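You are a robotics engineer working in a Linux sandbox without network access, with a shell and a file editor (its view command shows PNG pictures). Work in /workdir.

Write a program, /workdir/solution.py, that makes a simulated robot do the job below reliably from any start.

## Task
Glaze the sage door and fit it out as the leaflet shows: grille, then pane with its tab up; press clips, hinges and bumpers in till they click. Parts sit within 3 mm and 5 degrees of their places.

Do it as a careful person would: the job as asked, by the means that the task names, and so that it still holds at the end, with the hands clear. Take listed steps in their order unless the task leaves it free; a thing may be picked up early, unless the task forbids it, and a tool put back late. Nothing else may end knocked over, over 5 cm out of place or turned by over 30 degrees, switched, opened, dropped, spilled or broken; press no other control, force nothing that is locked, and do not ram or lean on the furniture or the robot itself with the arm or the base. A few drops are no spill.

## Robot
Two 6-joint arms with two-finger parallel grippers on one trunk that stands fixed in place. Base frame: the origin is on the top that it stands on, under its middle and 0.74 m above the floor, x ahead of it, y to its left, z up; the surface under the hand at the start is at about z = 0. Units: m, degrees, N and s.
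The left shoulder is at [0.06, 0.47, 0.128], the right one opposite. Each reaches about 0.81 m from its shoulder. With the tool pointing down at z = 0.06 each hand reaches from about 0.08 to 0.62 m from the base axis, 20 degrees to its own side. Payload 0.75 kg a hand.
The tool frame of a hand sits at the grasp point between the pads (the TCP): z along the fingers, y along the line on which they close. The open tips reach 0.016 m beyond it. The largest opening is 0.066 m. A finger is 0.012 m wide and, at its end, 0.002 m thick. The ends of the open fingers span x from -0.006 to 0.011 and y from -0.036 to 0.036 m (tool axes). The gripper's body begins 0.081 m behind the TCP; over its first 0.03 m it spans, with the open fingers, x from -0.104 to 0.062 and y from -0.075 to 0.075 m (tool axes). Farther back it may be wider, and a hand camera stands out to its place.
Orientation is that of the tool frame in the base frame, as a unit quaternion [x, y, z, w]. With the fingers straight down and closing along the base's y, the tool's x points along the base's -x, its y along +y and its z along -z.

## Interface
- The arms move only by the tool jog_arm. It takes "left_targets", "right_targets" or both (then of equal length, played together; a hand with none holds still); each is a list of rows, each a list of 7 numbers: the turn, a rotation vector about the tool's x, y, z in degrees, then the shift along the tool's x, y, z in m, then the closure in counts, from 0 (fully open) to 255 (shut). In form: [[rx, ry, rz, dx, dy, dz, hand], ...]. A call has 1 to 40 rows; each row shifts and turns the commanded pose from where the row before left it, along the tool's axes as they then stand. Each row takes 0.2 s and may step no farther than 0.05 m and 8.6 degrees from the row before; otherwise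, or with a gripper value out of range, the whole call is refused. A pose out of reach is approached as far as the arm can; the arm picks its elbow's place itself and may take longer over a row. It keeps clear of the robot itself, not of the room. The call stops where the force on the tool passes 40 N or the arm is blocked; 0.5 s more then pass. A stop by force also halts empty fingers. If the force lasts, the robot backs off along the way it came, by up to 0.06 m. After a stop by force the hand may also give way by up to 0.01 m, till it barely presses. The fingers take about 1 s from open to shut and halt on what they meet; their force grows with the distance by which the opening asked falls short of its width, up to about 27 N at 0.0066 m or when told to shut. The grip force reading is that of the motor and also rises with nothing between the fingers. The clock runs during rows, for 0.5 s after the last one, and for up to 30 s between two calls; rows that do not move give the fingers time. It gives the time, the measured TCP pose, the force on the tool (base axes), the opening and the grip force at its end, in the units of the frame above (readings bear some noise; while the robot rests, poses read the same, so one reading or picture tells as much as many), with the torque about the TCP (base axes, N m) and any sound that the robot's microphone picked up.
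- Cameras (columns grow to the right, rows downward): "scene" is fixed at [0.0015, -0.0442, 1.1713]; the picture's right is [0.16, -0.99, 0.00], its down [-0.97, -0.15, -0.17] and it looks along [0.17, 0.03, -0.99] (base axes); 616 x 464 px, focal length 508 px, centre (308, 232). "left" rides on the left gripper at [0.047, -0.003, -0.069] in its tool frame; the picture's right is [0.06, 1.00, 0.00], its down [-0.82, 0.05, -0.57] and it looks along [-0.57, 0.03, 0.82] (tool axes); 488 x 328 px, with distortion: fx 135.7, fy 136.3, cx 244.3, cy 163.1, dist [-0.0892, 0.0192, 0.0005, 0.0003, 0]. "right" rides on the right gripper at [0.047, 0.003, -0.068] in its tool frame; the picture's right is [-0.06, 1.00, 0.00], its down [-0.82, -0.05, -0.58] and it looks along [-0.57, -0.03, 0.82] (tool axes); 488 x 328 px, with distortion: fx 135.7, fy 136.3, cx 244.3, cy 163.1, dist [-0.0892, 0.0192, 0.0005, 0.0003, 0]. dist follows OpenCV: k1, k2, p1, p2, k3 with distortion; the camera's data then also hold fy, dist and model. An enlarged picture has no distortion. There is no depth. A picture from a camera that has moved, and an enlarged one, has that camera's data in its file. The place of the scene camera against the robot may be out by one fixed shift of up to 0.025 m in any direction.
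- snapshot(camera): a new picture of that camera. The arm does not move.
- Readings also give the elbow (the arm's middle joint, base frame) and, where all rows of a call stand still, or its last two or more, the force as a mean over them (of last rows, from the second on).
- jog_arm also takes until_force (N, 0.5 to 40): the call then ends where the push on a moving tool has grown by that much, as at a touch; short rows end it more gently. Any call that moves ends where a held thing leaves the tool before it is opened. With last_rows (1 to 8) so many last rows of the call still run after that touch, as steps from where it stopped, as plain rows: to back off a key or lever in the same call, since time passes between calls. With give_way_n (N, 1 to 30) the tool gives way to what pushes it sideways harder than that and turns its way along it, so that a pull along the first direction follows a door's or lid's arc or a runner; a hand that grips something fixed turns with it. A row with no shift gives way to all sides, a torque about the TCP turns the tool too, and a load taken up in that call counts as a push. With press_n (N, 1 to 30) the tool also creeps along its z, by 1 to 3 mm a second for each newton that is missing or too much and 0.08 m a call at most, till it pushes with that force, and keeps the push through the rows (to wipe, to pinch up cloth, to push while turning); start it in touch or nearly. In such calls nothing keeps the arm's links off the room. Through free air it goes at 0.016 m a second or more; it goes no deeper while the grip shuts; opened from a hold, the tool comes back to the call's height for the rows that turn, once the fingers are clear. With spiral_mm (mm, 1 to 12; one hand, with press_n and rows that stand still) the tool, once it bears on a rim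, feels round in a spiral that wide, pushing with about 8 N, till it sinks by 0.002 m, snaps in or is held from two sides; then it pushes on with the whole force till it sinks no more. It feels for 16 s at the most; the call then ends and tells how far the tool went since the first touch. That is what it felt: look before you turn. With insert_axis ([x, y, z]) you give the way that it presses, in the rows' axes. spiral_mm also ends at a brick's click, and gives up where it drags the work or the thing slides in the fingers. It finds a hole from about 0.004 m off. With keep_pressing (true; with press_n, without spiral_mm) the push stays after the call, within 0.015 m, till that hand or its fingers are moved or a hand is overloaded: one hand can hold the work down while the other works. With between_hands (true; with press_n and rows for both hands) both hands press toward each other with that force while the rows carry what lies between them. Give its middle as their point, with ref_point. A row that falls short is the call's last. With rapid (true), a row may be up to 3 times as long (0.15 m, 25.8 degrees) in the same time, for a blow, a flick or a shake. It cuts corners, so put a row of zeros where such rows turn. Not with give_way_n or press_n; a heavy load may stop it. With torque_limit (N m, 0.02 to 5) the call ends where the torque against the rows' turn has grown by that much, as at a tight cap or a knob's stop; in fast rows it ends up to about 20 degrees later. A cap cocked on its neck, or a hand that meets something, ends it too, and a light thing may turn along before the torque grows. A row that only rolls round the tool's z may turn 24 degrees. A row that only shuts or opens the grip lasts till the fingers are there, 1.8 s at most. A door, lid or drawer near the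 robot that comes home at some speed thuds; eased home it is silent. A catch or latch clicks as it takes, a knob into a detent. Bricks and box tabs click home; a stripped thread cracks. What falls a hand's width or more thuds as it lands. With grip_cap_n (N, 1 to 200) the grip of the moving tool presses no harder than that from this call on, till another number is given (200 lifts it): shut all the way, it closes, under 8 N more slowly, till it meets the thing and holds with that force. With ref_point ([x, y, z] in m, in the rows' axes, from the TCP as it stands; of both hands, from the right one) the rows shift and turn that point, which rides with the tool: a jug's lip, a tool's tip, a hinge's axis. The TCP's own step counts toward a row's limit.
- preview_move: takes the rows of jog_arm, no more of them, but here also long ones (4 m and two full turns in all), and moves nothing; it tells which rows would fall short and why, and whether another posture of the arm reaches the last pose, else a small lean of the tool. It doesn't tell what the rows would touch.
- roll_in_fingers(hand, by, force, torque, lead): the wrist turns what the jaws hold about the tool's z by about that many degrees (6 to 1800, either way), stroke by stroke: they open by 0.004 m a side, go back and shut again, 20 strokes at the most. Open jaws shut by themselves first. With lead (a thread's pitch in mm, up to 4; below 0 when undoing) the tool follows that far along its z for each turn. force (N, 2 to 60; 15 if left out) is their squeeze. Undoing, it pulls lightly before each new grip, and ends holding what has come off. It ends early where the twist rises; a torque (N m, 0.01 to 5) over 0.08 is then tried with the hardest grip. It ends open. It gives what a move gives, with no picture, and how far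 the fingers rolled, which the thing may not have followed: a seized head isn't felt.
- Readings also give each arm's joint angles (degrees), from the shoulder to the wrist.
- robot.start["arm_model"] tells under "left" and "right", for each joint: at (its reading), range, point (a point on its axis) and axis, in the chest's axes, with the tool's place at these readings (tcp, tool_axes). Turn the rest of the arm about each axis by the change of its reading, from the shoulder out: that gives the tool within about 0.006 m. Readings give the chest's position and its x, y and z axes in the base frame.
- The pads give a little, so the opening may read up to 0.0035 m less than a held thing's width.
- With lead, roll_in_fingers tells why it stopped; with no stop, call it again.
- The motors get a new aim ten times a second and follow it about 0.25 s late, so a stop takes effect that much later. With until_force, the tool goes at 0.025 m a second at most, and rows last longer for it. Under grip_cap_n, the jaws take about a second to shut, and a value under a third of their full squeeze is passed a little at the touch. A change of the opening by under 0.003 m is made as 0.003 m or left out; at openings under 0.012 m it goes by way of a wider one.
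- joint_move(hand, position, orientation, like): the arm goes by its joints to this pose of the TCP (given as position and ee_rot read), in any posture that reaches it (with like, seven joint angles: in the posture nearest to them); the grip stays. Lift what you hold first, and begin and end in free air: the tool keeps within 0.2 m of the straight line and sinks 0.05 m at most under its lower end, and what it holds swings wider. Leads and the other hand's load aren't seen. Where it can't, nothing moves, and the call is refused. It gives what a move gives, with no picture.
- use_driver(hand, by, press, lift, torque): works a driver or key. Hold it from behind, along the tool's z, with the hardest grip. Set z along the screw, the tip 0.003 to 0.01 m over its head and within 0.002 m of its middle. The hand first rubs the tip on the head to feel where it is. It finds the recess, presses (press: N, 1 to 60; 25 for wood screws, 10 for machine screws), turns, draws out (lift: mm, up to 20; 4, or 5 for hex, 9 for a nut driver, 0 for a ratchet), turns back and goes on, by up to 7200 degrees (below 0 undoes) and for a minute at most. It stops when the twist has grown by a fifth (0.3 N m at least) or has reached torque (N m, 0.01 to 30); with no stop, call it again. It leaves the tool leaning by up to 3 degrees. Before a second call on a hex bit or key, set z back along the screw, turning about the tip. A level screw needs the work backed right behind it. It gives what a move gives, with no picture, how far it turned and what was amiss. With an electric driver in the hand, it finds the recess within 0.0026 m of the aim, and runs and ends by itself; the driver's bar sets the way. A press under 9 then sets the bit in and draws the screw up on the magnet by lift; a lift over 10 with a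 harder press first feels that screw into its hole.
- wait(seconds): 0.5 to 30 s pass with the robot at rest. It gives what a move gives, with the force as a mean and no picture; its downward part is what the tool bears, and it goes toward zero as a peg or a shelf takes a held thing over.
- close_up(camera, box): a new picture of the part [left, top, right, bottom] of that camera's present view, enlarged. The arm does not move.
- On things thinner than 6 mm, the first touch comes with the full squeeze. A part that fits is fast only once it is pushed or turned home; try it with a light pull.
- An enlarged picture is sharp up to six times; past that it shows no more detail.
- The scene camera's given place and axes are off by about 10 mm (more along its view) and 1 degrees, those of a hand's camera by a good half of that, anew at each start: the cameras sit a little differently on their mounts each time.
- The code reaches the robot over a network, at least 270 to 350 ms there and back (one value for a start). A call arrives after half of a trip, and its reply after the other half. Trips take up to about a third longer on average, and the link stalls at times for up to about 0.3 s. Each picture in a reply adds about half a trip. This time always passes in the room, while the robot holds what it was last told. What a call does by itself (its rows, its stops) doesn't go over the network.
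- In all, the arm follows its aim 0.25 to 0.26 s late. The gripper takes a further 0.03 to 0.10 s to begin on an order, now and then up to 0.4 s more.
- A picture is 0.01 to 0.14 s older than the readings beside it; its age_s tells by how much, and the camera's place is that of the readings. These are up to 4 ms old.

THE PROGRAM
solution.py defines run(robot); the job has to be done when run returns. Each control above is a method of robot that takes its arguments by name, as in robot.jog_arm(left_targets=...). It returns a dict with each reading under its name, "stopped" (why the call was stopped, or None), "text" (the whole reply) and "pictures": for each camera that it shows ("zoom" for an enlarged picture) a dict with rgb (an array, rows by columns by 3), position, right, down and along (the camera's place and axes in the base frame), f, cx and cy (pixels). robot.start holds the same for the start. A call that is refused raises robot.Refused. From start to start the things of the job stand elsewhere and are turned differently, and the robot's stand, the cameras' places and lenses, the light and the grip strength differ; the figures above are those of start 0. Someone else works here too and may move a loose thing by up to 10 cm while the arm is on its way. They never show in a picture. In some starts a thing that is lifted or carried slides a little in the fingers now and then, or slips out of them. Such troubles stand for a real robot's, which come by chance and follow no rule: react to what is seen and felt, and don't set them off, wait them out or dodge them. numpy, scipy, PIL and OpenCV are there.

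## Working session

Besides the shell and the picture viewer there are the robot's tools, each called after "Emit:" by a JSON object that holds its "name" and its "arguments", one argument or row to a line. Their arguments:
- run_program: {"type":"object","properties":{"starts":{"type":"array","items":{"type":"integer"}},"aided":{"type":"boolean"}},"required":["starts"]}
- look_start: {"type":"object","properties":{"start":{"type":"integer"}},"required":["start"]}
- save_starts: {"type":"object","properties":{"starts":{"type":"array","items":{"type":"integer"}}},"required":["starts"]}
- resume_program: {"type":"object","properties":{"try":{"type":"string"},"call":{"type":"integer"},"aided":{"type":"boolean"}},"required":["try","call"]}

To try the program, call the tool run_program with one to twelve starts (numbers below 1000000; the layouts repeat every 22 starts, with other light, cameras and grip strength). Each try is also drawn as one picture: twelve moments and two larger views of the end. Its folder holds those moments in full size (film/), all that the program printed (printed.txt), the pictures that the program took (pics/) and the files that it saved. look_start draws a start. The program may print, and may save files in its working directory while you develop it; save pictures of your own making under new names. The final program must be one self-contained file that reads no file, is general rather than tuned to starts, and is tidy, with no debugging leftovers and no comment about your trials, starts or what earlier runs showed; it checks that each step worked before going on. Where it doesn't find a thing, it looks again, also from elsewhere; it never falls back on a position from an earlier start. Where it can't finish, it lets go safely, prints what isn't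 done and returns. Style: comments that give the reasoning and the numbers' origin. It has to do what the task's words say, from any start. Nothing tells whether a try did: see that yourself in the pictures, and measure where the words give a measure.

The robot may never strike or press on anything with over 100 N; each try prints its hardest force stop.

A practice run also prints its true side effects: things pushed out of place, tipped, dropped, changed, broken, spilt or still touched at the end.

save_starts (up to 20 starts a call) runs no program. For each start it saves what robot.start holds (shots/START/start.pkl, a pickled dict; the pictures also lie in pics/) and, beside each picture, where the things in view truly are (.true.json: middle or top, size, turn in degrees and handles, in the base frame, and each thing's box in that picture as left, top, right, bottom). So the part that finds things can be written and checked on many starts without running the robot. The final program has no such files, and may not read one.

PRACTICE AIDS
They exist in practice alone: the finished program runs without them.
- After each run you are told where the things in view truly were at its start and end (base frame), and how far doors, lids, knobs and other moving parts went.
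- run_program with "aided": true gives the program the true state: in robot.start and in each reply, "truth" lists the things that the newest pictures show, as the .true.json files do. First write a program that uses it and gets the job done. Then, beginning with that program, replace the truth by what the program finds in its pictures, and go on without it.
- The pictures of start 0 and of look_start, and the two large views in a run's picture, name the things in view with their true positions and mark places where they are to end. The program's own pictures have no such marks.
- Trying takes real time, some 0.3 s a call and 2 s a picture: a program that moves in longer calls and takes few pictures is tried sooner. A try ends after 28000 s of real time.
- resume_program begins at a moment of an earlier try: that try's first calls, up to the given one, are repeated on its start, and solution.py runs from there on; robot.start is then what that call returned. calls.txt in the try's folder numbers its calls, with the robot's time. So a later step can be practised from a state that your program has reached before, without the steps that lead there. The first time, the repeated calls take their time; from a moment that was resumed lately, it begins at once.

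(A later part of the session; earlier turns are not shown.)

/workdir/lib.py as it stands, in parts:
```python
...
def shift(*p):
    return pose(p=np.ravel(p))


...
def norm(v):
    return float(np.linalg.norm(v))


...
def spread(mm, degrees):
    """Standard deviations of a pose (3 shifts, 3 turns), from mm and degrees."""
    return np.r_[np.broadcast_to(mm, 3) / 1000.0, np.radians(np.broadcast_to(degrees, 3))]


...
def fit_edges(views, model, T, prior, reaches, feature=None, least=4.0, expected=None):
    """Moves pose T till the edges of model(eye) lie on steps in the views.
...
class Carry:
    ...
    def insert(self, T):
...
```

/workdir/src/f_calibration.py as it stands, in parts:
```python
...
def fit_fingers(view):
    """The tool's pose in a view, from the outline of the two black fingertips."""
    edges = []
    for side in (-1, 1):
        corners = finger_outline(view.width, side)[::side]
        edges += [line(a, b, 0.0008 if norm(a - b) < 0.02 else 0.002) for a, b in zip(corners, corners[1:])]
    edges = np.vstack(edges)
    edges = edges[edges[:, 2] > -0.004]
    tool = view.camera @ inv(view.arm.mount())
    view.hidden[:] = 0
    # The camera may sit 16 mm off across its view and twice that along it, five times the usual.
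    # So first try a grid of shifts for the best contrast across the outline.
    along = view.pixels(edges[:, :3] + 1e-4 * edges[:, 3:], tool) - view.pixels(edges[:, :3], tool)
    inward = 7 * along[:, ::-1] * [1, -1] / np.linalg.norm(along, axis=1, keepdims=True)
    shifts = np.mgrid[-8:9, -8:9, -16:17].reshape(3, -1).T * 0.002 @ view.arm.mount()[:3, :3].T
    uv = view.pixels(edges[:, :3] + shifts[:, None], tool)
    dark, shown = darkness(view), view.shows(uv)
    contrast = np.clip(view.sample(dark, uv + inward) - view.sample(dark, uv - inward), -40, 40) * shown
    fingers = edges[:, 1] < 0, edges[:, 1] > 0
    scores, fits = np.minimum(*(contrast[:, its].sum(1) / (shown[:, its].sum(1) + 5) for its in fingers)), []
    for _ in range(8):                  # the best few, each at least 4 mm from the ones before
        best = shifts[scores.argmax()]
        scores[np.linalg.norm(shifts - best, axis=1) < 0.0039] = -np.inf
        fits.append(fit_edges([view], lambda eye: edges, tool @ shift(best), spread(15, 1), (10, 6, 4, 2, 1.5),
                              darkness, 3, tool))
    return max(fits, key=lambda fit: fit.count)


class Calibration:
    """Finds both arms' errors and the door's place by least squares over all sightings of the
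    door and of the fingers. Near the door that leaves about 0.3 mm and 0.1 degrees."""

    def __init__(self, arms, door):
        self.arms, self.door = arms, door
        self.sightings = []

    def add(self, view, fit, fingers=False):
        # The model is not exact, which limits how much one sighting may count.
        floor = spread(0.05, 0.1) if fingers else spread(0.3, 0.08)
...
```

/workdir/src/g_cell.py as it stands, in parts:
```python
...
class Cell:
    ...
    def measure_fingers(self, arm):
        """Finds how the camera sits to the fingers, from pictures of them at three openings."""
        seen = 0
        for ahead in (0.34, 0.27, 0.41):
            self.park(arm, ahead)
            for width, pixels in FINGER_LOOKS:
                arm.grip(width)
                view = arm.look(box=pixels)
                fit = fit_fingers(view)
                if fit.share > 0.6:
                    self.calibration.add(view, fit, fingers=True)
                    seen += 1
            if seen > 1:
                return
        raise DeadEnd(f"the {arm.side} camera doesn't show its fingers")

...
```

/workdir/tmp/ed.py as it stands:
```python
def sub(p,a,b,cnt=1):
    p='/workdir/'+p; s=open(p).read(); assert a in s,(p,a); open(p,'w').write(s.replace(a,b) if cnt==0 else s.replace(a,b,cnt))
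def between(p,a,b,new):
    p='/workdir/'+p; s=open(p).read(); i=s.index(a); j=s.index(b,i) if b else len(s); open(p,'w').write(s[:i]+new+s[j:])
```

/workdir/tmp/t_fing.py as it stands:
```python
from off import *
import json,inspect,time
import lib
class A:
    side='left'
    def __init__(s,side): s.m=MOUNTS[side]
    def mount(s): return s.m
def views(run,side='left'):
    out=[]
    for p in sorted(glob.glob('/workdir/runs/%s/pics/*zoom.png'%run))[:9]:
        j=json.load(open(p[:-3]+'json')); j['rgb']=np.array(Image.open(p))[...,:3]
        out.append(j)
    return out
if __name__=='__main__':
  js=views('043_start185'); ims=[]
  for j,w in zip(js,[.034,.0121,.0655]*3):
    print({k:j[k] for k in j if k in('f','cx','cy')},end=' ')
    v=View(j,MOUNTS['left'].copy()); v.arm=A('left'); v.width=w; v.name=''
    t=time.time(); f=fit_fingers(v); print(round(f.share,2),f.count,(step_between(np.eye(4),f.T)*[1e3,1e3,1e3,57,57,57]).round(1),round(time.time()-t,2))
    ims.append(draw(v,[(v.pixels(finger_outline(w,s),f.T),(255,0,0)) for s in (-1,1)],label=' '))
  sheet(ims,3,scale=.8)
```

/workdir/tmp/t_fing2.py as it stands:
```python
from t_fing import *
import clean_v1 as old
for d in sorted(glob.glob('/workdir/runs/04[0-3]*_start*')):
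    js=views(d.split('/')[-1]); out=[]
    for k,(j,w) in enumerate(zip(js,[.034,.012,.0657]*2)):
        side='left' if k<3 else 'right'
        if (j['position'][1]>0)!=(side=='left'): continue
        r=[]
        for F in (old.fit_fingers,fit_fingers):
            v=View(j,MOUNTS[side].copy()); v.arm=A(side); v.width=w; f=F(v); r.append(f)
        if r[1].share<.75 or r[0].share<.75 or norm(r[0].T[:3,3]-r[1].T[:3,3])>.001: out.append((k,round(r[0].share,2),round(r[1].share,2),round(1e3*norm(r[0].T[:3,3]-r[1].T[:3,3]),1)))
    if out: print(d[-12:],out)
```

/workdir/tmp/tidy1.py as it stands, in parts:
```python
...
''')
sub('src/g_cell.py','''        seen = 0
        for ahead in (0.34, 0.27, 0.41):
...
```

```bash
cd /workdir && python3 - <<'E'
import sys; sys.path.insert(0,'tmp')
from ed import *
between('src/f_calibration.py','    scores, fits = np.minimum','\n\nclass Calibration','''    scores = np.minimum(*(contrast[:, its].sum(1) / (shown[:, its].sum(1) + 5) for its in fingers))
    starts = [tool]
    for _ in range(12):                 # the best few, each at least 4 mm from the ones before
        best = shifts[scores.argmax()]
        scores[np.linalg.norm(shifts - best, axis=1) < 0.0039] = -np.inf
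        starts.append(tool @ shift(best))
    fits = [fit_edges([view], lambda eye: edges, start, spread(15, 1), (10, 6, 4, 2, 1.5), darkness, 3, tool)
            for start in starts]
    return max(fits, key=lambda fit: fit.count)
''')
sub('src/g_cell.py','if fit.share > 0.6:\n                    self.calibration.add(view, fit, fingers','if fit.share > 0.7:\n                    self.calibration.add(view, fit, fingers')
E
python3 build.py dev.py; cd tmp;  python3 t_fing.py; time python3 t_fing2.py; cd ..; cat src/j_plan.py
```

```text
{'f': 718.0, 'cx': 245.8, 'cy': 288.8} 0.37 22 [-9.3 11.1 12.3 -0.1 -0.2 -0. ] 0.21
{'f': 790.6, 'cx': 245.7, 'cy': 303.8} 0.81 46 [  9.9   0.5 -19.6  -0.3  -0.3  -0.3] 0.17
{'f': 453.1, 'cx': 245.1, 'cy': 220.4} 0.93 42 [ 10.5   0.5 -21.4   0.2   0.2  -0.3] 0.17
{'f': 718.0, 'cx': 245.8, 'cy': 288.8} 0.37 23 [-16.4  14.5  23.4   0.2  -0.   -0.3] 0.18
{'f': 790.6, 'cx': 245.7, 'cy': 303.8} 0.81 46 [  9.2   0.5 -18.1  -0.   -0.   -0.2] 0.17
{'f': 453.1, 'cx': 245.1, 'cy': 220.4} 1.0 45 [ 10.7   0.4 -21.8   0.    0.1  -0.4] 0.16
{'f': 718.0, 'cx': 245.8, 'cy': 288.8} 0.93 42 [ 10.5   0.4 -21.1  -0.   -0.   -0.3] 0.16
{'f': 790.6, 'cx': 245.7, 'cy': 303.8} 0.89 51 [ 10.    0.5 -19.9  -0.1  -0.1  -0.3] 0.16
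{'f': 453.1, 'cx': 245.1, 'cy': 220.4} 0.98 44 [ 10.7   0.5 -21.8   0.2   0.3  -0.3] 0.16
040_start145 [(3, 0.41, 0.97, 14.8)]
040_start148 [(4, 0.69, 0.98, 4.4)]
041_start155 [(0, 0.61, 0.86, 6.0), (5, 1.0, 0.79, 2.9)]
041_start165 [(0, 0.53, 0.91, 3.6), (3, 0.46, 0.94, 4.9), (5, 0.53, 0.84, 5.7)]
042_start167 [(2, 0.75, 0.97, 2.1)]
042_start168 [(3, 0.42, 0.96, 3.3), (5, 0.4, 0.96, 23.9)]
042_start170 [(1, 0.73, 0.77, 0.4)]
042_start175 [(0, 0.65, 0.8, 6.3)]
043_start185 [(0, 0.28, 0.37, 4.8), (1, 0.65, 0.81, 0.9), (2, 0.44, 0.93, 19.7)]


# ---------------------------------------------------------------- planning
# A part that lies the wrong way up, or out of reach of the arm that serves its seat, is put down
# on the door on its way and taken afresh. Costs rise by about 1 for each thing that makes a hold
# somewhat less sure.

RELAY_COST = 4.0
OVER_CLUTTER = 0.036                    # the pegs and blocks of the fittings' board are 28 mm high
STILE_SPOTS = [(-0.097, y, 0.0) for y in (-0.095, 0.075)]
PANE_SPOTS = [(x, y, -0.001) for x in (-0.035, 0.035) for y in (-0.076, 0.076)]


class Hold:
    """An arm with a grip on a part at pose T."""

    def __init__(self, cost, arm, grip, T):
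        self.cost, self.arm, self.grip, self.T = cost, arm, grip, T


def stretch_cost(q, tilt):
    """As the elbow straightens, friction leaves the tool's place ever less sure, the more so if it leans."""
    elbow = np.degrees(q[2])
    return (max(0, 50 - elbow) / 10) ** 2 + ramp(elbow, 65, 45) * (tilt / 25) ** 2


def leg(here, there):
    """The cost of the best pair of holds with the same arm and grip, and that pair."""
    pairs = [(here[key].cost + there[key].cost, here[key], there[key]) for key in here if key in there]
    return min(pairs, key=lambda pair: pair[0], default=(np.inf, None, None))


class Planner:
    """Chooses how to take a part on its next leg."""

    def __init__(self, cell, part):
        self.cell, self.part, self.kind = cell, part, part.kind
        self.headroom = OVER_CLUTTER    # how high the hand's body stays over the table
        self.start = self.holds(part.T, self.kind.grips)
        if min((hold.cost for hold in self.start.values()), default=np.inf) > 2.5:
            self.start.update(self.makeshift_holds())
        if not self.start:              # as a last resort it comes lower, slowly enough to feel a peg
            self.headroom = 0.012
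            self.start = self.makeshift_holds()

    def room_cost(self, hand, grip, floor):
        """What the nearness of other things adds to a hold's cost."""
        body, fingers = apply(hand, BODY), apply(hand, finger_shape(grip.opening))
        low = fingers[:, 2].min()
        if body[:, 2].min() < self.headroom or (self.kind in FITTINGS and low < floor + 0.0002):
            return np.inf
        fingers[:, 2] = np.maximum(fingers[:, 2], low + 0.003)      # what it lies on is not in the way
        body, fingers = (1000 * self.cell.room.gap(points, [self.part]) for points in (body, fingers))
        return np.inf if body < 5 or fingers < 0.5 else max(0, 14 - body) / 5 + max(0, 3 - fingers)

    def reach_cost(self, arm, hand):
        """What the nearness of a joint's limit adds, there, on the approach and overhead."""
        q = arm.joints_for(hand)
        if arm.margin(q) < 0:
            return np.inf
        to_read = inv(arm.deviation(q)[0])
        margin = min(arm.margin(arm.joints_for(to_read @ T))
                     for T in (hand, hand @ shift(0, 0, -0.04), shift(0, 0, 0.03) @ hand))
        if margin < 2:
            return np.inf
        return max(0, 12 - margin) / 5 + stretch_cost(arm.joints_for(to_read @ hand), degrees_between(hand[:3, 2], -Z))

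    def holds(self, T, grips, spin=True):
        """The best hold on the part at pose T for each arm and each of these grips."""
        T = self.kind.at_rest(T)
        floor, found = self.kind.lowest(T), {}
        spun = np.array([T @ turn(Z, degrees) for degrees in range(0, 360, self.kind.symmetry if spin else 360)])
        for grip in grips:
            hands = spun @ grip.pose
            tilts = np.degrees(np.arccos(np.clip(-hands[:, 2, 2], -1, 1)))
            rolls = np.degrees(np.arcsin(np.clip(abs(hands[:, 2, 1]), 0, 1)))
            for k in np.flatnonzero((tilts < 72) & (rolls < 32)):
                cost = grip.cost + (tilts[k] / 40) ** 2 + (rolls[k] / 12) ** 2
                cost += self.cell.failure_cost(hands[k])
                room = None
                for arm in self.cell.arms:
                    best = found[arm, grip].cost if (arm, grip) in found else np.inf
                    total = cost + self.reach_cost(arm, hands[k]) if cost < best else np.inf
                    if total < best:
                        room = self.room_cost(hands[k], grip, floor) if room is None else room
                        if total + room < best:
                            found[arm, grip] = Hold(total + room, arm, grip, spun[k])
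        return found

    def makeshift_holds(self):
        """Each arm's best holds at any angle, for a part that is hemmed in or hardly in reach.
        How it then sits in the fingers is unsure, so these only take it to a better place."""
        T, grips = self.kind.at_rest(self.part.T), []
        for (point, play), yaw, tilt, side in itertools.product(self.kind.handles, range(0, 360, 15),
                                                                range(-60, 61, 10), (-1, 0, 1)):
            over = inv(T) @ shift(apply(T, point)) @ turn(Z, yaw)
            if self.kind.round:         # by its sides or by its ends, in the fingers' middle or near their edge
                hand = over @ reaching((0, 0, 0), tilt, 0.0035) @ shift(0.003 * side, 0, 0)
                skew = 45 - abs(degrees_between(abs(hand[:3, 1]), Z) - 45)
            else:                       # a hinge's arm, only by its sides, level or askew
                hand = over @ turn(X, 20 * side) @ reaching((0, 0, 0), tilt, 0.0035)
                skew = degrees_between(abs(hand[:3, 1]), Y)
            if self.kind.round or skew < 32:
                grips.append(Grip(hand, 0, play, 1.5 + abs(side) / 2 + (skew / 20) ** 2))
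        holds = sorted(self.holds(T, grips, spin=False).values(), key=lambda hold: hold.cost)
        return {(arm, hold.grip): hold for arm in self.cell.arms for hold in [h for h in holds if h.arm is arm][:3]}

    def relays(self, spots, roll=0):
        """Poses in which the part can be put down at these spots of the door. On the narrow stile
        it lies crosswise, so that it can only roll along it."""
        poses = []
        for spot in spots:
            for pitch in self.kind.relays:
                for yaw in [0] if pitch == 0 else (0, 180) if spot in STILE_SPOTS else range(0, 360, 45):
                    T = turn(Z, yaw) @ turn(Y, pitch) @ turn(X, roll) @ shift(-self.kind.middle)
                    poses.append(self.cell.door @ shift(spot) @ shift(0, 0, -self.kind.lowest(T)) @ T)
        others = [part for part in self.cell.parts if part is not self.part and part.kind in FITTINGS]
        return [T for T in poses if self.cell.room.gap(apply(T, self.kind.body.points), only=others) > 0.012
                and (norm(apply(T, self.kind.middle) - self.part.middle) > 0.01
                     or degrees_between(T[:3, 2], self.part.T[:3, 2]) >= 20)]

    def aside(self):
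        """The holds that take the part onto the stile."""
        grips = {grip for _, grip in self.start}
        legs = [leg(self.start, self.holds(T, grips)) for T in self.relays(STILE_SPOTS)]
        return min(legs, key=lambda item: item[0], default=leg({}, {}))

    def righting(self):
        """The holds that roll a tumbled hinge back as far as the hand can. By its shape it has no
        rest between upright and lying on its side, so it may be let go short of upright. One that
        lies on its back with no room for that comes onto the pane as it is."""
        start, best = self.holds(self.part.T, WING_GRIPS), leg({}, {})
        tilt = degrees_between(self.part.T[:3, 2], Z)
        rolls = [roll for roll in range(-100, 101, 25) if abs(roll) < tilt - 25]
        for roll in rolls + [180] * (tilt > 125 and not self.cell.over_door(self.part.middle)):
            for T in self.relays(PANE_SPOTS, roll):
                cost, *pair = leg(start, self.holds(T, {grip for _, grip in start}))
                best = min(best, (cost + abs(roll) / 15, *pair), key=lambda item: item[0])
        return best

    def toward(self, T):
        """The first leg of the best way to the seat at T, and whether it ends there."""
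        goal, makeshift = self.holds(T, self.kind.grips), [grip for _, grip in self.start if grip.makeshift]
        best = (*leg(self.start, goal), True)
        if self.start and best[0] > RELAY_COST + 1:
            poses = self.relays(PANE_SPOTS + STILE_SPOTS * self.kind.round)
            relays = [self.holds(R, self.kind.grips) for R in poses]
            direct = [leg(relay, goal)[0] for relay in relays]
            for R, relay, rest in zip(poses, relays, direct):
                rest = min(rest, *[leg(relay, other)[0] + RELAY_COST + more for other, more in zip(relays, direct)])
                cost, *pair = leg(self.start, {**relay, **self.holds(R, makeshift)})
                best = min(best, (cost + RELAY_COST + rest, *pair, False), key=lambda item: item[0])
        if self.kind is hinge and best[0] > 3 * RELAY_COST:
            cost, *pair = self.righting()
            best = min(best, (cost + 2.5 * RELAY_COST, *pair, False), key=lambda item: item[0])
        return best
real	1m4.798s
user	1m3.326s
sys	0m2.828s
```

```bash
cd /workdir && cat src/k_hands.py src/l_job.py
```

```text
# ---------------------------------------------------------------- handling a part

def likeliest(misses):
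    """Where to try next for a hole that is expected at the origin, give or take 0.9 mm, and
    takes a stem from about 0.7 mm off, after these misses. Moves scatter by 0.5 mm."""
    grid = np.mgrid[-20:21, -20:21].transpose(1, 2, 0) * 0.0002
    chance = np.exp(-0.5 * (grid ** 2).sum(2) / 0.0009 ** 2)
    for miss in misses:
        chance *= 1 - 0.95 * np.exp(-(np.linalg.norm(grid - miss, axis=2) / 0.0007) ** 4)
    chance = cv2.GaussianBlur(chance, (0, 0), 3)
    return np.r_[grid[np.unravel_index(chance.argmax(), chance.shape)], 0]


class Carry:
    """One leg of a part's way: an arm picks it up, and puts it down or into its seat."""

    def __init__(self, cell, part, hold):
        self.cell, self.part, self.kind = cell, part, part.kind
        self.arm, self.grip, self.T = hold.arm, hold.grip, hold.T
        self.held = None                # the part's pose in the tool frame
        self.missed = False             # whether a try at the seat has failed
        self.over = False

    def approach(self):
        """Brings the open fingers round the part, looking at it on the way."""
        arm, kind, grip = self.cell.use(self.arm), self.kind, self.grip
        arm.grip(grip.opening, now=False)
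        arm.travel(arm.backed(self.T @ grip.pose, 0.07))
        for mm, degrees, back in ((4, 4, 0.03), (1.5, 2, 0.012)):
            view = self.cell.view_of(arm, kind, self.T)
            # One view shows a hinge's pitch worse than the two views in which it was found.
            fit = improve([view], kind, self.T, mm, 0.1 if kind is hinge else degrees)
            say('  approach', arm.robot.n, fit.merit, fit.share, D6(self.T, fit.T)); keep(view, kind.name + '_ap', T=fit.T)   #dev
            # Shade can spoil the colour test. Bare table or wood fits about a fifth of a part's edges.
            if fit.share < (0.35 if fit.merit > 0.55 * kind.good else 0.45):
                self.cell.failures.append(self.T @ grip.pose)
                raise Trouble(f"the {kind.name} isn't where it was")
            self.T = kind.at_rest(fit.T, like=self.T)
            arm.move(arm.backed(self.T @ grip.pose, back), 0.012)
        if not self.close_in(self.T @ grip.pose):
            self.cell.failures.append(self.T @ grip.pose)
            raise Trouble(f"something keeps the fingers from the {kind.name}")

    def close_in(self, hand):
        """Goes the last centimetre in short steps, so that an unseen thing is met gently."""
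        arm = self.arm
        for way in (arm.backed(hand, 0.005), hand, hand, hand):
            arm.move(up(0.003) @ way, 0.003, touching=True)
            high = apply(arm.pose, TIP)[2] - apply(way, TIP)[2] - 0.003
            if high > 0.002 and arm.force[2] > 6:
                say('  blocked', arm.robot.n, D6(hand, arm.pose), arm.force)   #dev
                return False
            if way is hand:
                high, miss = arm.lower(hand), norm(apply(hand, TIP) - apply(arm.pose, TIP))
                say('  round it', arm.robot.n, D6(hand, arm.pose), arm.force)   #dev
                if miss < 0.002 or high > 0.005:
                    break
        return miss < 0.003

    def gripping(self):
        """Whether the opening suits the grip. The pads give, so it reads up to 3.5 mm short."""
        return self.arm.width > 0.002 if self.grip.makeshift else -0.004 < self.arm.width - self.grip.width < 0.002

    def pick(self):
        arm, kind, grip = self.arm, self.kind, self.grip
        self.approach()
        arm.grip(0)
        say('  gripped', arm.robot.n, arm.width * 1e3, D6(self.T @ grip.pose, arm.pose))   #dev
        if not self.gripping():
            self.cell.failures.append(self.T @ grip.pose)
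            raise Trouble(f"the fingers closed to {1000 * arm.width:.0f} mm on the {kind.name}")
        # The fingers centre the part and square it to themselves.
        x = step_between(self.T, arm.pose @ inv(grip.pose))
        self.held = inv(stepped(np.eye(4), x * [1, 0, 1, 0, 1, 0] * (not grip.makeshift)) @ grip.pose)
        arm.load = apply(self.held, kind.body.points[::5])
        self.cell.room.boxes[self.part] = []
        start = arm.pose
        if kind in FITTINGS and self.cell.room.gap(apply(up(0.012) @ start, arm.load), only=["door"]) < 0:
            start = shift(unit(start[:3, 2] * [-1, -1, 0]) * 0.02 + 0.002 * Z) @ start      # out from under the door
            arm.move(start, 0.005, touching=True)
        if arm.move(up(0.03) @ start, 0.008, touching=True):
            raise Trouble(f"the {kind.name} didn't come up with the hand")
        arm.doubt += 3 * (kind in GLAZING)              # their weight takes the arm down by some 5 mm
        self.look_at_hold()

    def look_at_hold(self, doubtful=True):
        """Finds how the part sits in the fingers. It can slide and turn between their faces, and
        a round one can be caught some degrees askew.

        A round part counts as unturned unless that fits clearly worse. Seen end on, its turn
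        hardly shows, so that takes more proof. A poor fit may come from a background of the
        part's own colour; it is passed over unless the hold is in doubt."""
        arm, kind = self.arm, self.kind
        if not self.gripping() or not len(arm.load):
            raise Trouble(f"the {kind.name} has slipped")
        if self.grip.makeshift:
            return
        T = arm.pose @ self.held
        view = arm.look(apply(T, kind.middle), max(0.02, 0.9 * kind.radius))
        sight, pivot = unit(view.camera[:3, 3] - T[:3, 3]), shift(apply(inv(self.held), TIP - 0.003 * Z))

        def best(pitches, degrees):
            fits = []
            for pitch, slide in itertools.product(pitches, (0, -0.003, 0.003, -0.006, 0.006)):
                start = shift(slide * unit(cross(T[:3, 1], sight))) @ T @ pivot @ turn(Y, pitch) @ inv(pivot)
                fit = refine([view], kind, start, (3, 0.5, 3), degrees)
                fits.append((fit.share - 0.003 * abs(pitch) - 8 * abs(slide), fit))
            return max(fits, key=lambda item: item[0])[1]
        fit = best(range(-18, 19, 6), (4, 4, 0.5)) if kind.round else best(range(-18, 19, 3), (0.5, 4, 0.5))
        say('  in hand', arm.robot.n, fit.merit, fit.share, D6(T, fit.T), 'w', arm.width * 1e3); keep(view, kind.name + '_ih', T=fit.T, prior=T)   #dev
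        if max(fit.share, fit.merit) < (0.55 if kind.round else 0.45):
            if doubtful:
                raise Trouble(f"the {kind.name} isn't in the fingers as it was")
            return
        if kind.round:
            end_on = abs(sight @ T[:3, 2]) > 0.7 and not self.missed
            for degrees, proof in (((4, 0.01, 0.01), 0.3 if end_on else 0.15), (0.01, 0.15)):
                plainer = best([0], degrees)
                say('    unturned', plainer.merit, plainer.share, D6(T, plainer.T))   #dev
                fit = plainer if plainer.share > fit.share - proof else fit
        self.held = inv(arm.pose) @ fit.T
        arm.load = apply(self.held, kind.body.points[::5])

    def release(self):
        """Opens the fingers and draws them back."""
        arm = self.arm
        if self.held is not None:
            self.cell.record(self.part, arm.pose @ self.held)
        arm.grip(self.grip.opening)
        self.held, self.over, arm.load = None, True, arm.load[:0]
        arm.move(arm.backed(arm.pose, 0.04), 0.008, touching=True)
        arm.doubt += 3 * (self.kind in GLAZING)

    def put_down(self, T):
        arm = self.arm
        arm.travel(up(0.02) @ T @ inv(self.held))
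        self.look_at_hold(doubtful=False)
        arm.move(up(0.006) @ T @ inv(self.held), 0.008)
        arm.lower(up(-0.001) @ T @ inv(self.held))
        say('  put', arm.robot.n, D6(T, arm.pose @ self.held))   #dev
        self.release()

    def locate(self, T):
        """The seat at T as this arm sees it from here. The door has some play in its jig, and
        with the arm stretched out the calibration can be 3 mm off."""
        arm, cell, kind = self.arm, self.cell, self.kind
        views = [arm.look(box=(64, 0, 424, 242))]
        if kind in FITTINGS:
            views.append(arm.look(T[:3, 3], 0.8 * kind.radius))
        for view in views:
            cell.hide_parts(view, self.part)
            view.hidden |= kind.shape.mask(view, arm.pose @ self.held, 3)
        seat, prior = inv(cell.door) @ T, spread((2, 2, 0.7), (0.2, 0.2, 0.4))

        def whole(start):
            rough = fit_edges(views[:1], door_face, start, prior, (4, 3, 2), expected=cell.door)
            return fit_edges(views, door_face, rough.T, prior, (4, 3, 2, 1.5, 1), expected=cell.door)
        fit = best_near(whole, cell.door)
        door = fit.T if fit.share > 0.5 else cell.door
        say('  door', arm.robot.n, fit.share, fit.count, ((fit.T @ seat)[:3, 3] - T[:3, 3]) * 1e3)   #dev
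        if kind in FITTINGS:            # the seat's own holes, enlarged, count for more than the rest
            rims = DOOR_FACE[np.linalg.norm(DOOR_FACE[:, :3] - seat[:3, 3], axis=1) < (0.004 if kind.round else 0.032)]
            flat = spread((1, 1, 0.01), 0.001)
            holes = best_near(lambda T0: fit_edges(views[1:], lambda eye: rims, T0, flat, (8, 5, 3, 2, 1.5)), door)
            if holes.share > 0.6 and holes.count > 7:
                door = holes.T
            say('  hole', holes.share, holes.count, ((door @ seat)[:3, 3] - T[:3, 3]) * 1e3); keep(views[1], 'door', T=holes.T, prior=cell.door, seat=seat, wide=(views[0].raw, views[0].f, views[0].centre, views[0].hidden))   #dev
        return door @ seat

    def height(self, T):
        return float((self.arm.pose @ self.held)[2, 3] - T[2, 3])

    def aside(self, hand, hole):
        """The hand drawn aside till its camera sees the hole over the top of the load."""
        def elevation(points):
            return np.arctan2(*(apply(inv(self.arm.mount()), points) * [1, -1, 1]).T[1:])
        best = hand
        for distance in np.arange(0.02, 0.041, 0.005):
            moved = shift(unit(hand[:3, 0] * [-1, -1, 0]) * distance) @ hand
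            if self.arm.margin(self.arm.aim(moved)) < 0:
                break
            best = moved
            if elevation(apply(inv(moved), hole)) > elevation(self.arm.load).max() + 0.07:
                break
        return best

    def line_up(self, T):
        """Brings the part over the mouth of its seat. Returns the seat as seen from near there."""
        arm, kind = self.arm, self.kind
        hand = up(kind.entry + 0.02) @ T @ inv(self.held)
        arm.travel(self.aside(hand, T[:3, 3]) if kind in FITTINGS else hand)
        self.look_at_hold(doubtful=self.missed or kind in GLAZING)
        T = self.locate(T)
        arm.move(up(kind.entry + 0.008) @ T @ inv(self.held), 0.008)
        arm.move(up(kind.entry + 0.004) @ T @ inv(self.held), 0.004)
        say('  lined up', arm.robot.n, D6(T, arm.pose @ self.held))   #dev
        return T

    def peck(self, T):
        """Lowers a fitting lightly into its hole. If it lands on the rim, it is lifted and tried a
        little aside: dragging it would turn it in the fingers."""
        arm, entry, misses = self.arm, self.kind.entry, []
        for attempt in range(7):
            aim = likeliest(misses)
            hand = shift(aim) @ T @ inv(self.held)
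            if attempt:
                lift, over = arm.line_to(up(0.005) @ arm.pose, 0.003), arm.aim(up(entry + 0.004) @ hand)
                arm.follow(lift + [over] * 2, touching=True)
            arm.lower(up(entry - 0.0035) @ hand)
            end = apply(arm.pose @ self.held, -entry * Z) - T[:3, 3]
            say('  peck', arm.robot.n, end * 1e3, D6(T, arm.pose @ self.held)[3:], arm.force, arm.heard)   #dev
            if end[2] < -0.0015 and arm.force[2] < 4.5:
                # The catch stops it about 2 mm short of home.
                arm.lower(up(-self.height(T)) @ arm.pose)
                say('  down', arm.robot.n, D6(T, arm.pose @ self.held), arm.force)   #dev
                return self.height(T) < 0.0045 and norm(step_between(T, arm.pose @ self.held)[:2]) < 0.002
            if end[2] < 0.0015:         # a leaning hand gives way, and slides the stem from where it was aimed
                misses += list(np.linspace(end, aim, 1 + int(norm((end - aim)[:2]) / 0.0009))[:, :2])
        return False

    def lay_in(self, T):
        """Lowers the grille or the pane into the rebate, and feels round if an edge lands on the rim."""
        self.arm.lower(up(-0.002) @ T @ inv(self.held), 0.003)
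        say('  laid', self.arm.robot.n, D6(T, self.arm.pose @ self.held))   #dev
        if self.height(T) > 0.0015:
            self.arm.feel_round()
            say('  felt', self.arm.robot.n, D6(T, self.arm.pose @ self.held))   #dev
        return self.height(T) < 0.0015

    def insert(self, T):
        arm = self.arm
        for _ in range(2):
            seen, arm.heard = self.line_up(T), ""
            if self.peck(seen) if self.kind in FITTINGS else self.lay_in(seen):
                say('  in', arm.robot.n, D6(seen, arm.pose @ self.held))   #dev
                self.part.clicked = "snap" in arm.heard
                return self.release()
            if not self.missed and len(arm.load) and self.kind in FITTINGS:
                self.cell.failures.append(T @ self.grip.pose)
            self.missed = True
            arm.move(up(0.015) @ arm.pose, 0.005, touching=True)
        raise Trouble(f"the {self.kind.name} doesn't go into its place")

    def break_off(self):
        """Takes a part that is still held back to where it came from, and gets the hand clear."""
        arm, hand = self.arm, self.T @ self.grip.pose
        if self.held is not None and (not len(arm.load) or (arm.width < 0.002 and self.kind is not pane)):
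            self.cell.record(self.part, arm.pose @ self.held)
            self.cell.forget(self.part)
            self.held = None
        if self.held is not None:
            arm.travel(up(0.02) @ hand)
            arm.move(up(0.008) @ hand, 0.004, touching=True)
            arm.lower(hand, 0.003)
        self.release()


# ---------------------------------------------------------------- the job

class Job(Stock):

    def carry(self, part, start, end, into_seat):
        """Takes a part along one leg. Returns whether that went as planned."""
        carry = Carry(self, part, start)
        say('LEG', part.kind.name, start.arm.side, start.arm.robot.n, 'costs', start.cost, end.cost, P6(start.T), 'tilts', [round(degrees_between((h.T @ h.grip.pose)[:3, 2], -Z)) for h in (start, end)], 'w', start.grip.width, 'to', P6(end.T), into_seat)   #dev
        try:
            carry.pick()
            (carry.insert if into_seat else carry.put_down)(end.T)
            return True
        except Trouble as trouble:
            print(f"Trying again, as {trouble}.")
            say('TROUBLE', start.arm.robot.n, trouble)   #dev
            self.persist(f"putting the {part.kind.name} back", carry.break_off, until=lambda: carry.over)
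            return False

    def shut_in(self):
        """The fittings that lie inside the frame, where the grille would shut them in."""
        return [part for part in self.parts
                if part.kind in FITTINGS and self.over_door(part.middle) and part.middle[2] < DOOR_TOP]

    def clear_opening(self):
        """Finds the fittings, and moves one that is inside the frame onto it."""
        self.find(FITTINGS, self.lost)
        for part in self.shut_in()[:1]:
            cost, start, end = Planner(self, part).aside()
            if cost < np.inf:
                self.carry(part, start, end, False)
            if part in self.parts:
                self.examine(part)

    def sits(self, part, T):
        """Whether a part, as last seen, lies in the seat at T, or stands in it ready to be pressed.

        Its height tells that, as only the seat lets it down so far. Sideways, the door's play
        in its jig (1.5 mm) adds to the part's own and to the calibration's error."""
        x, kind = step_between(T, part.T), part.kind
        facing = abs(wrapped(np.radians(heading((inv(T) @ part.T)[:3, 0])) * 360 / kind.symmetry)) * kind.symmetry / 360
        say('  sits?', kind.name, D6(T, part.T), np.degrees(facing))   #dev
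        return (norm(x[:2]) < 0.0042 and part.T[2, 3] - T[2, 3] < (0.0018 if kind in GLAZING else kind.entry - 0.001)
                and degrees_between(part.T[:3, 2], Z) < 10 and (kind.round or facing < np.radians(3)))

    def pressing_pose(self, top, part):
        """An arm and its pose with the shut fingertips on this spot, as upright as they can be there."""
        fingers, options = finger_shape(0)[60:], []
        for arm in self.arms:
            for yaw in range(0, 360, 15):
                for tilt in range(-30, 31, 5):
                    # Leaning fingertips bear with their lower edge, so that goes over the stem.
                    hand = hand_pose(top, yaw, tilt) @ shift(-0.0045 * np.sign(tilt), 0, 0)
                    q = arm.joints_for(up(0.03) @ hand)
                    if arm.margin(q) > 5 and self.room.gap(apply(hand, np.vstack([fingers, BODY])), [part]) > 0.008:
                        slant = tilt * (1.3 - 0.3 * abs(np.cos(np.radians(yaw - heading(top - arm.shoulder)))))
                        strain = max(0, 20 - arm.margin(q)) + 4 * stretch_cost(q, 0)
                        detour = 6 * self.parked(arm) + np.degrees(norm(step_between(arm.pose, hand)[3:])) / 60
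                        options.append((abs(slant) + strain + detour + self.failure_cost(hand), arm, hand))
        if not options:
            raise OutOfReach(f"no arm can press on the {part.kind.name}")
        return min(options, key=lambda option: option[0])[1:]

    def press_home(self, part, T):
        """Presses a fitting that stands in the seat at T till it clicks."""
        kind = part.kind
        top = (0.001, 0, kind.body.points[:, 2].max())
        arm, hand = self.pressing_pose(apply(T, top), part)
        self.use(arm).grip(0, now=False)
        arm.travel(up(0.035) @ hand)
        view = self.view_of(arm, kind, part.T)
        fit = improve([view], kind, part.T, 2, 2)
        say('  before press', arm.side, arm.robot.n, degrees_between(hand[:3, 2], -Z), fit.merit, D6(part.T, fit.T)); keep(view, kind.name + '_bp', T=fit.T)   #dev
        if fit.merit < 0.6 * kind.good:
            self.failures.append(hand)
            return False
        hand = shift(apply(part.T, top) - apply(T, top)) @ hand
        arm.move(up(0.006) @ hand, 0.008)
        arm.heard = ""
        arm.lower(up(-0.002) @ hand)
        clicked = arm.push((24, 30, 35), "snap")
        if not clicked:
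            self.failures.append(hand)
        arm.move(up(0.03) @ hand, 0.008, touching=True)
        return clicked

    def advance(self, seat):
        """Takes the next step toward having a part fast in this seat."""
        kind, T = seat.kind, self.door @ seat.T
        self.find([kind], self.lost)
        free = [part for part in self.parts if part.kind is kind and not part.seat]
        part = next((part for part in free if self.sits(part, T)), None)
        if part is None:
            plans = [(*Planner(self, part).toward(T), part) for part in free]
            cost, start, end, last, part = min(plans, key=lambda plan: plan[0])
            if cost == np.inf:
                for other in [other for other in self.parts if not other.seat]:  # itself, or what seems to hem it in
                    if any(norm(other.middle - part.middle) < 0.06 for part in free):
                        self.examine(other)
                raise Trouble(f"no hand can take a {kind.name} as it lies")
            if self.carry(part, start, end, last) and last and kind in FITTINGS:
                return                  # it is looked at before it is pressed
        elif kind in GLAZING or part.clicked or self.press_home(part, T):
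            seat.part, part.seat = part, seat
            return self.record(part, T)
        if part in self.parts:
            self.examine(part)

    def work(self):
        if not self.calibration.sightings:   #dev
            self.set_up(); save_state(self)   #dev
        # The glazing lies on the left and the fittings on the right.
        self.persist("looking for the glazing", self.find, GLAZING, np.array([0.35, 0.42, 0.01]))
        self.lost = np.array([0.3, -0.25, 0.01])
        self.persist("clearing the opening", self.clear_opening,
                     until=lambda: not any(map(self.missing, FITTINGS)) and not self.shut_in())
        for seat in self.seats:
            say('SEAT', seat.kind.name, seat.T[:2, 3] * 1e3); save_state(self)   #dev
            self.persist(f"fitting a {seat.kind.name}", self.advance, seat, until=lambda: seat.part)

    def stand_clear(self, arm):
        """Sets down whatever the arm still holds right where it is, and parks the arm."""
        if len(arm.load):
            T = arm.pose
            while self.room.gap(apply(T, arm.shape())) > 0.001:
                T = up(-0.001) @ T
            arm.move(T, 0.004, touching=True, until_force=10)
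            arm.grip(arm.width + 0.012)
            arm.load = arm.load[:0]
        self.park(arm)


def run(robot):
    job = Job(robot)
    try:
        job.set_up()
        job.work()
    except (DeadEnd, robot.Refused) as reason:
        print(f"Stopped, as {reason}.")
    finally:
        for arm in job.arms:
            with contextlib.suppress(DeadEnd, robot.Refused):
                job.persist("standing clear", job.stand_clear, arm)
        left = [seat.kind.name for seat in job.seats if not seat.part]
        print("Not in place: " + ", ".join(left) + "." if left else "All parts are in place.")
```

```bash
cd /workdir && sed -n 1,45p src/c_door.py; cat src/d_room.py; W=170 ./lg.sh 043_start182 | grep -n -i "bumper\|TROUBLE\|grip\|round it" | head -50
```

```text
# ---------------------------------------------------------------- the door
# Measured in close-ups. Origin: the middle of its upper face; x runs toward the hinge side.

DOOR_TOP = 0.050                        # its upper face over the table
DOOR_HALF = (0.120, 0.165)
DOOR_THICK = 0.020
REBATE_HALF = (0.0728, 0.1178)
REBATE_DEEP = 0.012
WINDOW_HALF = (0.0648, 0.1098)
JIG_HALF = (0.150, 0.197)
JIG_TOP = 0.012
CLIP_HOLES = [(0.0795, 0.0), (0.0, 0.1245), (0.0, -0.1245), (-0.0795, 0.0)]
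CUP_HOLES = [(0.0975, 0.100), (0.0975, -0.100)]
BUMPER_HOLES = [(-0.103, 0.148), (-0.103, -0.148)]
DOOR_FACE = np.vstack(
    sides(*DOOR_HALF, 0) + sides(*REBATE_HALF, 0)
    + sides(0.011, 0.025, 0, (-0.100, -0.055))                                   # the blue label
    + [ring((*c, 0), 0.0029, 12) for c in CLIP_HOLES] + [ring((*c, 0), 0.0025, 12) for c in BUMPER_HOLES]
    + [ring((*c, 0), 0.0177, 24) for c in CUP_HOLES]
    + [ring((0.088, c[1] + side, 0), 0.0042, 12) for c in CUP_HOLES for side in (-0.024, 0.024)])
DOOR_PLAIN = np.vstack(sides(0.115, 0.160, 0) + sides(0.080, 0.135, 0))[:, :3]
DOOR_COLOUR = np.array([153, 161, 118])  # its average; light and camera tint a picture by up to 12 percent


def door_face(eye):
    return DOOR_FACE


def door_outline(eye):
    """The border of all that is green, which takes in whichever walls face the eye."""
    edges = []
    for k, out in enumerate((X, Y, -X, -Y)):
        far = eye @ out
        edges.append(sides(*DOOR_HALF, -DOOR_THICK if far > DOOR_HALF[k % 2] else 0)[k])
        if far < WINDOW_HALF[k % 2]:
            inner = sides(*WINDOW_HALF, -DOOR_THICK)[k]
        elif (far - REBATE_HALF[k % 2]) * REBATE_DEEP > eye[2] * (REBATE_HALF[0] - WINDOW_HALF[0]):
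            inner = sides(*REBATE_HALF, 0)[k]
        else:
            inner = sides(*WINDOW_HALF, -REBATE_DEEP)[k]
        edges.append(inner * [1, 1, 1, -1, -1, -1])
    return np.vstack(edges)



# ---------------------------------------------------------------- keeping clear

TIP = np.array([0.0035, 0.0, 0.0158])   # the middle of the fingertips in the tool frame
# The hand's shape, measured in pictures of one hand by the other's camera.
# Cuts through a finger: z, then the range of x, then the range of y from the gripping face.
FINGER_CUTS = np.array([(0.0158, -0.0015, 0.0085, 0.0, 0.002), (-0.0242, -0.0156, 0.0163, 0.004, 0.020),
                        (-0.0550, -0.0270, 0.0300, 0.006, 0.029), (-0.0810, -0.0200, 0.0220, 0.008, 0.030)])
# Lines across the body: x, z and half their length along y. Rail, camera, and the block opposite.
BODY = np.array([(x, y, z) for x, z, half in
                 ((-36, -81, 75), (30, -81, 75), (-36, -105, 75), (30, -105, 75), (54, -72, 8), (62, -86, 8),
                  (-60, -100, 23), (-90, -87, 23), (-103, -93, 23), (-111, -118, 23), (-72, -138, 23))
                 for y in np.linspace(-half, half, 2 + half // 12)]) / 1000


@functools.lru_cache
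def finger_shape(width):
    """Points on the outside of both fingers, in the tool frame, closest together near the tips."""
    behind = TIP[2] - np.r_[0:30:2.5, 30:60:5, 60, 75, 90] / 1000
    cuts = np.array([np.interp(-behind, -FINGER_CUTS[:, 0], column) for column in FINGER_CUTS.T]).T
    return np.array([(x, side * (width / 2 + y), z) for z, x0, x1, *ys in cuts
                     for x in (x0, (x0 + x1) / 2, x1) for y in ys for side in (-1, 1)])


def placed(T, boxes):
    """From three ranges along the axes of pose T, each box's inverse pose and half sizes."""
    return [(inv(T @ shift(np.mean(ranges, 1))), np.ptp(ranges, axis=1) / 2) for ranges in boxes]


class Room:
    """What stands about, as boxes under names."""

    def __init__(self):
        self.boxes, self.left = {}, 0.0
        self.fence_walls(0.62)
        self.put("table", np.eye(4), [((-2, 2), (-2, 2), (-1, 0))])
        self.put("pole", np.eye(4), [((-0.07, 0.03), (-0.035, 0.035), (0, 1)),
                                     ((-0.05, 0.05), (-0.05, 0.05), (0, 0.03))])
        # Each arm stands on an eight-sided plate and block, with a tail behind. Four crossed bars make an octagon.
        steps = [((-a, a), (-0.414 * a, 0.414 * a), (0, top)) for a, top in ((0.102, 0.022), (0.072, 0.09))]
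        feet = [shift(0.06, y, 0) for y in (-0.47, 0.47)]
        self.boxes["arms' feet"] = (
            [bar for T in feet for degrees in range(0, 180, 45) for bar in placed(T @ turn(Z, degrees), steps)]
            + [tail for T in feet for tail in placed(T, [((-0.2, -0.03), (-0.085, 0.085), (0, 0.09))])])

    def put(self, name, T, boxes):
        self.boxes[name] = placed(T, boxes)

    def fence_walls(self, left):
        """Walls stand beyond the table's far and left edges. The left one may turn out to be farther off."""
        self.left = max(self.left, left)
        self.put("walls", np.eye(4), [((0.74, 2), (-2, 2), (0, 2)), ((-2, 2), (self.left, 2), (0, 2))])

    def gap(self, points, skip=(), only=None):
        """The least distance from the points to any box; below 0 inside one."""
        points = np.atleast_2d(points)
        middle = (points.min(0) + points.max(0)) / 2
        names = self.boxes if only is None else only
        boxes = [box for name in names if name not in skip for box in self.boxes.get(name, [])]
        if not boxes:
            return np.inf
        into, half = (np.array(column) for column in zip(*boxes))
        near = np.linalg.norm(np.maximum(abs(into[:, :3, :3] @ middle + into[:, :3, 3]) - half, 0), axis=1)
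        near = near < near.min() + norm(np.ptp(points, axis=0)) + 1e-6
        out = abs(points @ into[near, :3, :3].transpose(0, 2, 1) + into[near, None, :3, 3]) - half[near, None]
        return float((np.sqrt((np.maximum(out, 0) ** 2).sum(2)) + np.minimum(out.max(2), 0)).min())
25:scan 93 [ 0.28 -0.06 0.01] [('bumper', (0.36), 341, -110, 57), ('bumper', (0.45), 357, -113, 12), ('bumper', (0.33), 406, -117, 12)]
33: examine bumper 105 0.643 0.807 [ 31.1 -218.9 7.9 -28.3 91.6 121.9]
34: examine bumper 107 0.598 0.765 [ 30.6 -218.9 6.1 -138. 91.2 121.9]
35: examined bumper [((0.64), (0.59)), ((0.6), (0.62))] [ 30.8 -218.9 6.5 -55.1 91.6 122.1]
46:scan 133 [ 0.29 -0.09 0.02] [('bumper', (0.42), 356, -102, 57), ('bumper', (0.36), 277, -116, 56), ('bumper', (0.47), 357, -117, 15)]
47: examine bumper 135 0.353 0.500 [ 357.4 -115.6 14.2 -88.5 94.2 113.4]
48: examine bumper 137 0.304 0.382 [ 348.7 -113.2 8.2 21. 57.6 14.1]
49: examined bumper [((0.35), (0.6)), ((0.3), (0.08))] [ 357.1 -115.5 17.3 -114.6 93.3 113.7]
50:LEG bumper right 137 costs 5.414 1.381 [ 357.1 -115.5 17.2 113.7 92. 113.7] tilts [47, 47] w 0.013 to [ 241.1 -102.4 56.6 -0.3 92. -0.3] False
53: round it 148 [ 0.76 0.19 -1.06 -0.22 0.66 0.59] [-1.2 -1.7 0.1]
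54: gripped 149 0.000 [ 0.72 0.16 -1.26 -0.28 0.67 0.45]
55:TROUBLE 149 the fingers closed to 0 mm on the bumper
56: examine bumper 153 0.734 0.692 [ 359.9 -119.8 17.1 78.5 55.3 77.4]
57: examine bumper 155 0.540 0.540 [ 360.5 -118.7 19.6 74.3 53.9 77.8]
58: examined bumper [((0.73), (0.54)), ((0.54), (0.78))] [ 360. -119.5 17.4 68.8 51.9 77.6]
59: examine bumper 157 0.616 0.612 [ 360.3 -119.1 18.6 80. 55.6 80.1]
60: examine bumper 159 0.598 0.755 [ 360.1 -119.3 17.2 81.7 52.8 78. ]
61: examined bumper [((0.62), (0.63)), ((0.6), (0.62))] [ 360.2 -119.2 17.7 80.7 54. 79. ]
62: examine bumper 161 0.587 0.653 [ 360.4 -119.3 17.7 84.7 54.6 82.4]
63: examine bumper 163 0.655 0.765 [ 360.5 -119.2 17.7 73.1 51.9 76.7]
64: examined bumper [((0.59), (0.61)), ((0.66), (0.58))] [ 360.3 -119.3 17.2 73.5 51.2 77.3]
65: examine bumper 165 0.654 0.708 [ 360.2 -119.6 18.7 78.4 55.1 81.3]
66: examine bumper 167 0.695 0.760 [ 360.5 -118.9 19.9 73.8 55.4 79.8]
67: examined bumper [((0.65), (0.68)), ((0.69), (0.64))] [ 360.3 -119.4 18.7 78.1 54.7 80.4]
68: examine bumper 169 0.636 0.694 [ 360.1 -119.4 18.1 87.5 53.3 79.3]
69: examine bumper 171 0.614 0.680 [ 360.6 -119.2 18.3 76.5 55.1 78.3]
70: examined bumper [((0.64), (0.6)), ((0.61), (0.63))] [ 360.4 -119.4 17.6 77.9 53.2 79.4]
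71: examine bumper 173 0.596 0.633 [ 360. -119.3 17.7 89.9 53.5 79.2]
72: examine bumper 175 0.548 0.540 [ 360.7 -119.1 19.4 74.6 55.7 79.1]
73: examined bumper [((0.6), (0.56)), ((0.55), (0.6))] [ 360.1 -119.6 16.7 88.5 52.6 78.8]
74: examine bumper 177 0.515 0.560 [ 360. -119.2 18.8 86.7 55.9 81.5]
75: examine bumper 179 0.565 0.660 [ 359.8 -119.7 15.9 79. 52.4 75.6]
76: examined bumper [((0.51), (0.51)), ((0.57), (0.45))] [ 360.3 -119.3 17.9 89.9 54.5 80.4]
77: examine bumper 181 0.628 0.694 [ 360.3 -119.3 18.1 80.5 54.9 82.9]
78: examine bumper 183 0.609 0.694 [ 360.1 -120. 16.5 84.8 57. 79.2]
79: examined bumper [((0.63), (0.6)), ((0.61), (0.65))] [ 360.2 -119.8 16.5 86.1 55. 79.7]
80: examine bumper 185 0.495 0.569 [ 360.8 -119.9 15.7 82.2 53.3 79.8]
81: examine bumper 187 0.654 0.706 [ 360.3 -119.2 17.7 68.6 54. 78.4]
82: examined bumper [((0.49), (0.63)), ((0.65), (0.52))] [ 360.3 -119.3 17.3 67.3 53.6 78.9]
83: examine bumper 189 0.668 0.694 [ 360.3 -119.6 16.3 93.5 52.1 79.3]
84: examine bumper 191 0.572 0.620 [ 360.1 -120.2 15.5 73.7 57.1 80.1]
85: examined bumper [((0.67), (0.62)), ((0.57), (0.68))] [ 360.2 -119.4 16.5 94.9 50.3 77.4]
86: examine bumper 193 0.656 0.714 [ 360.4 -119.3 17.8 84.8 53.5 79.7]
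87: examine bumper 195 0.599 0.627 [ 360.1 -119. 18. 84.6 51. 73.8]
88: examined bumper [((0.66), (0.62)), ((0.6), (0.62))] [ 360.4 -119.1 18.4 87.4 52.9 77.9]
89: examine bumper 197 0.621 0.694 [ 360.3 -119.8 16.6 82.1 52.8 80. ]
90: examine bumper 199 0.596 0.600 [ 360.8 -118.8 19.6 81. 55.1 80.4]
91: examined bumper [((0.62), (0.62)), ((0.6), (0.64))] [ 360.3 -119.3 17.9 84. 53.2 79.8]
92: examine bumper 201 0.603 0.612 [ 360.1 -119.6 17. 84.5 52.1 79.1]
93: examine bumper 203 0.608 0.706 [ 360.3 -119.5 17.1 85. 54.4 76.1]
```

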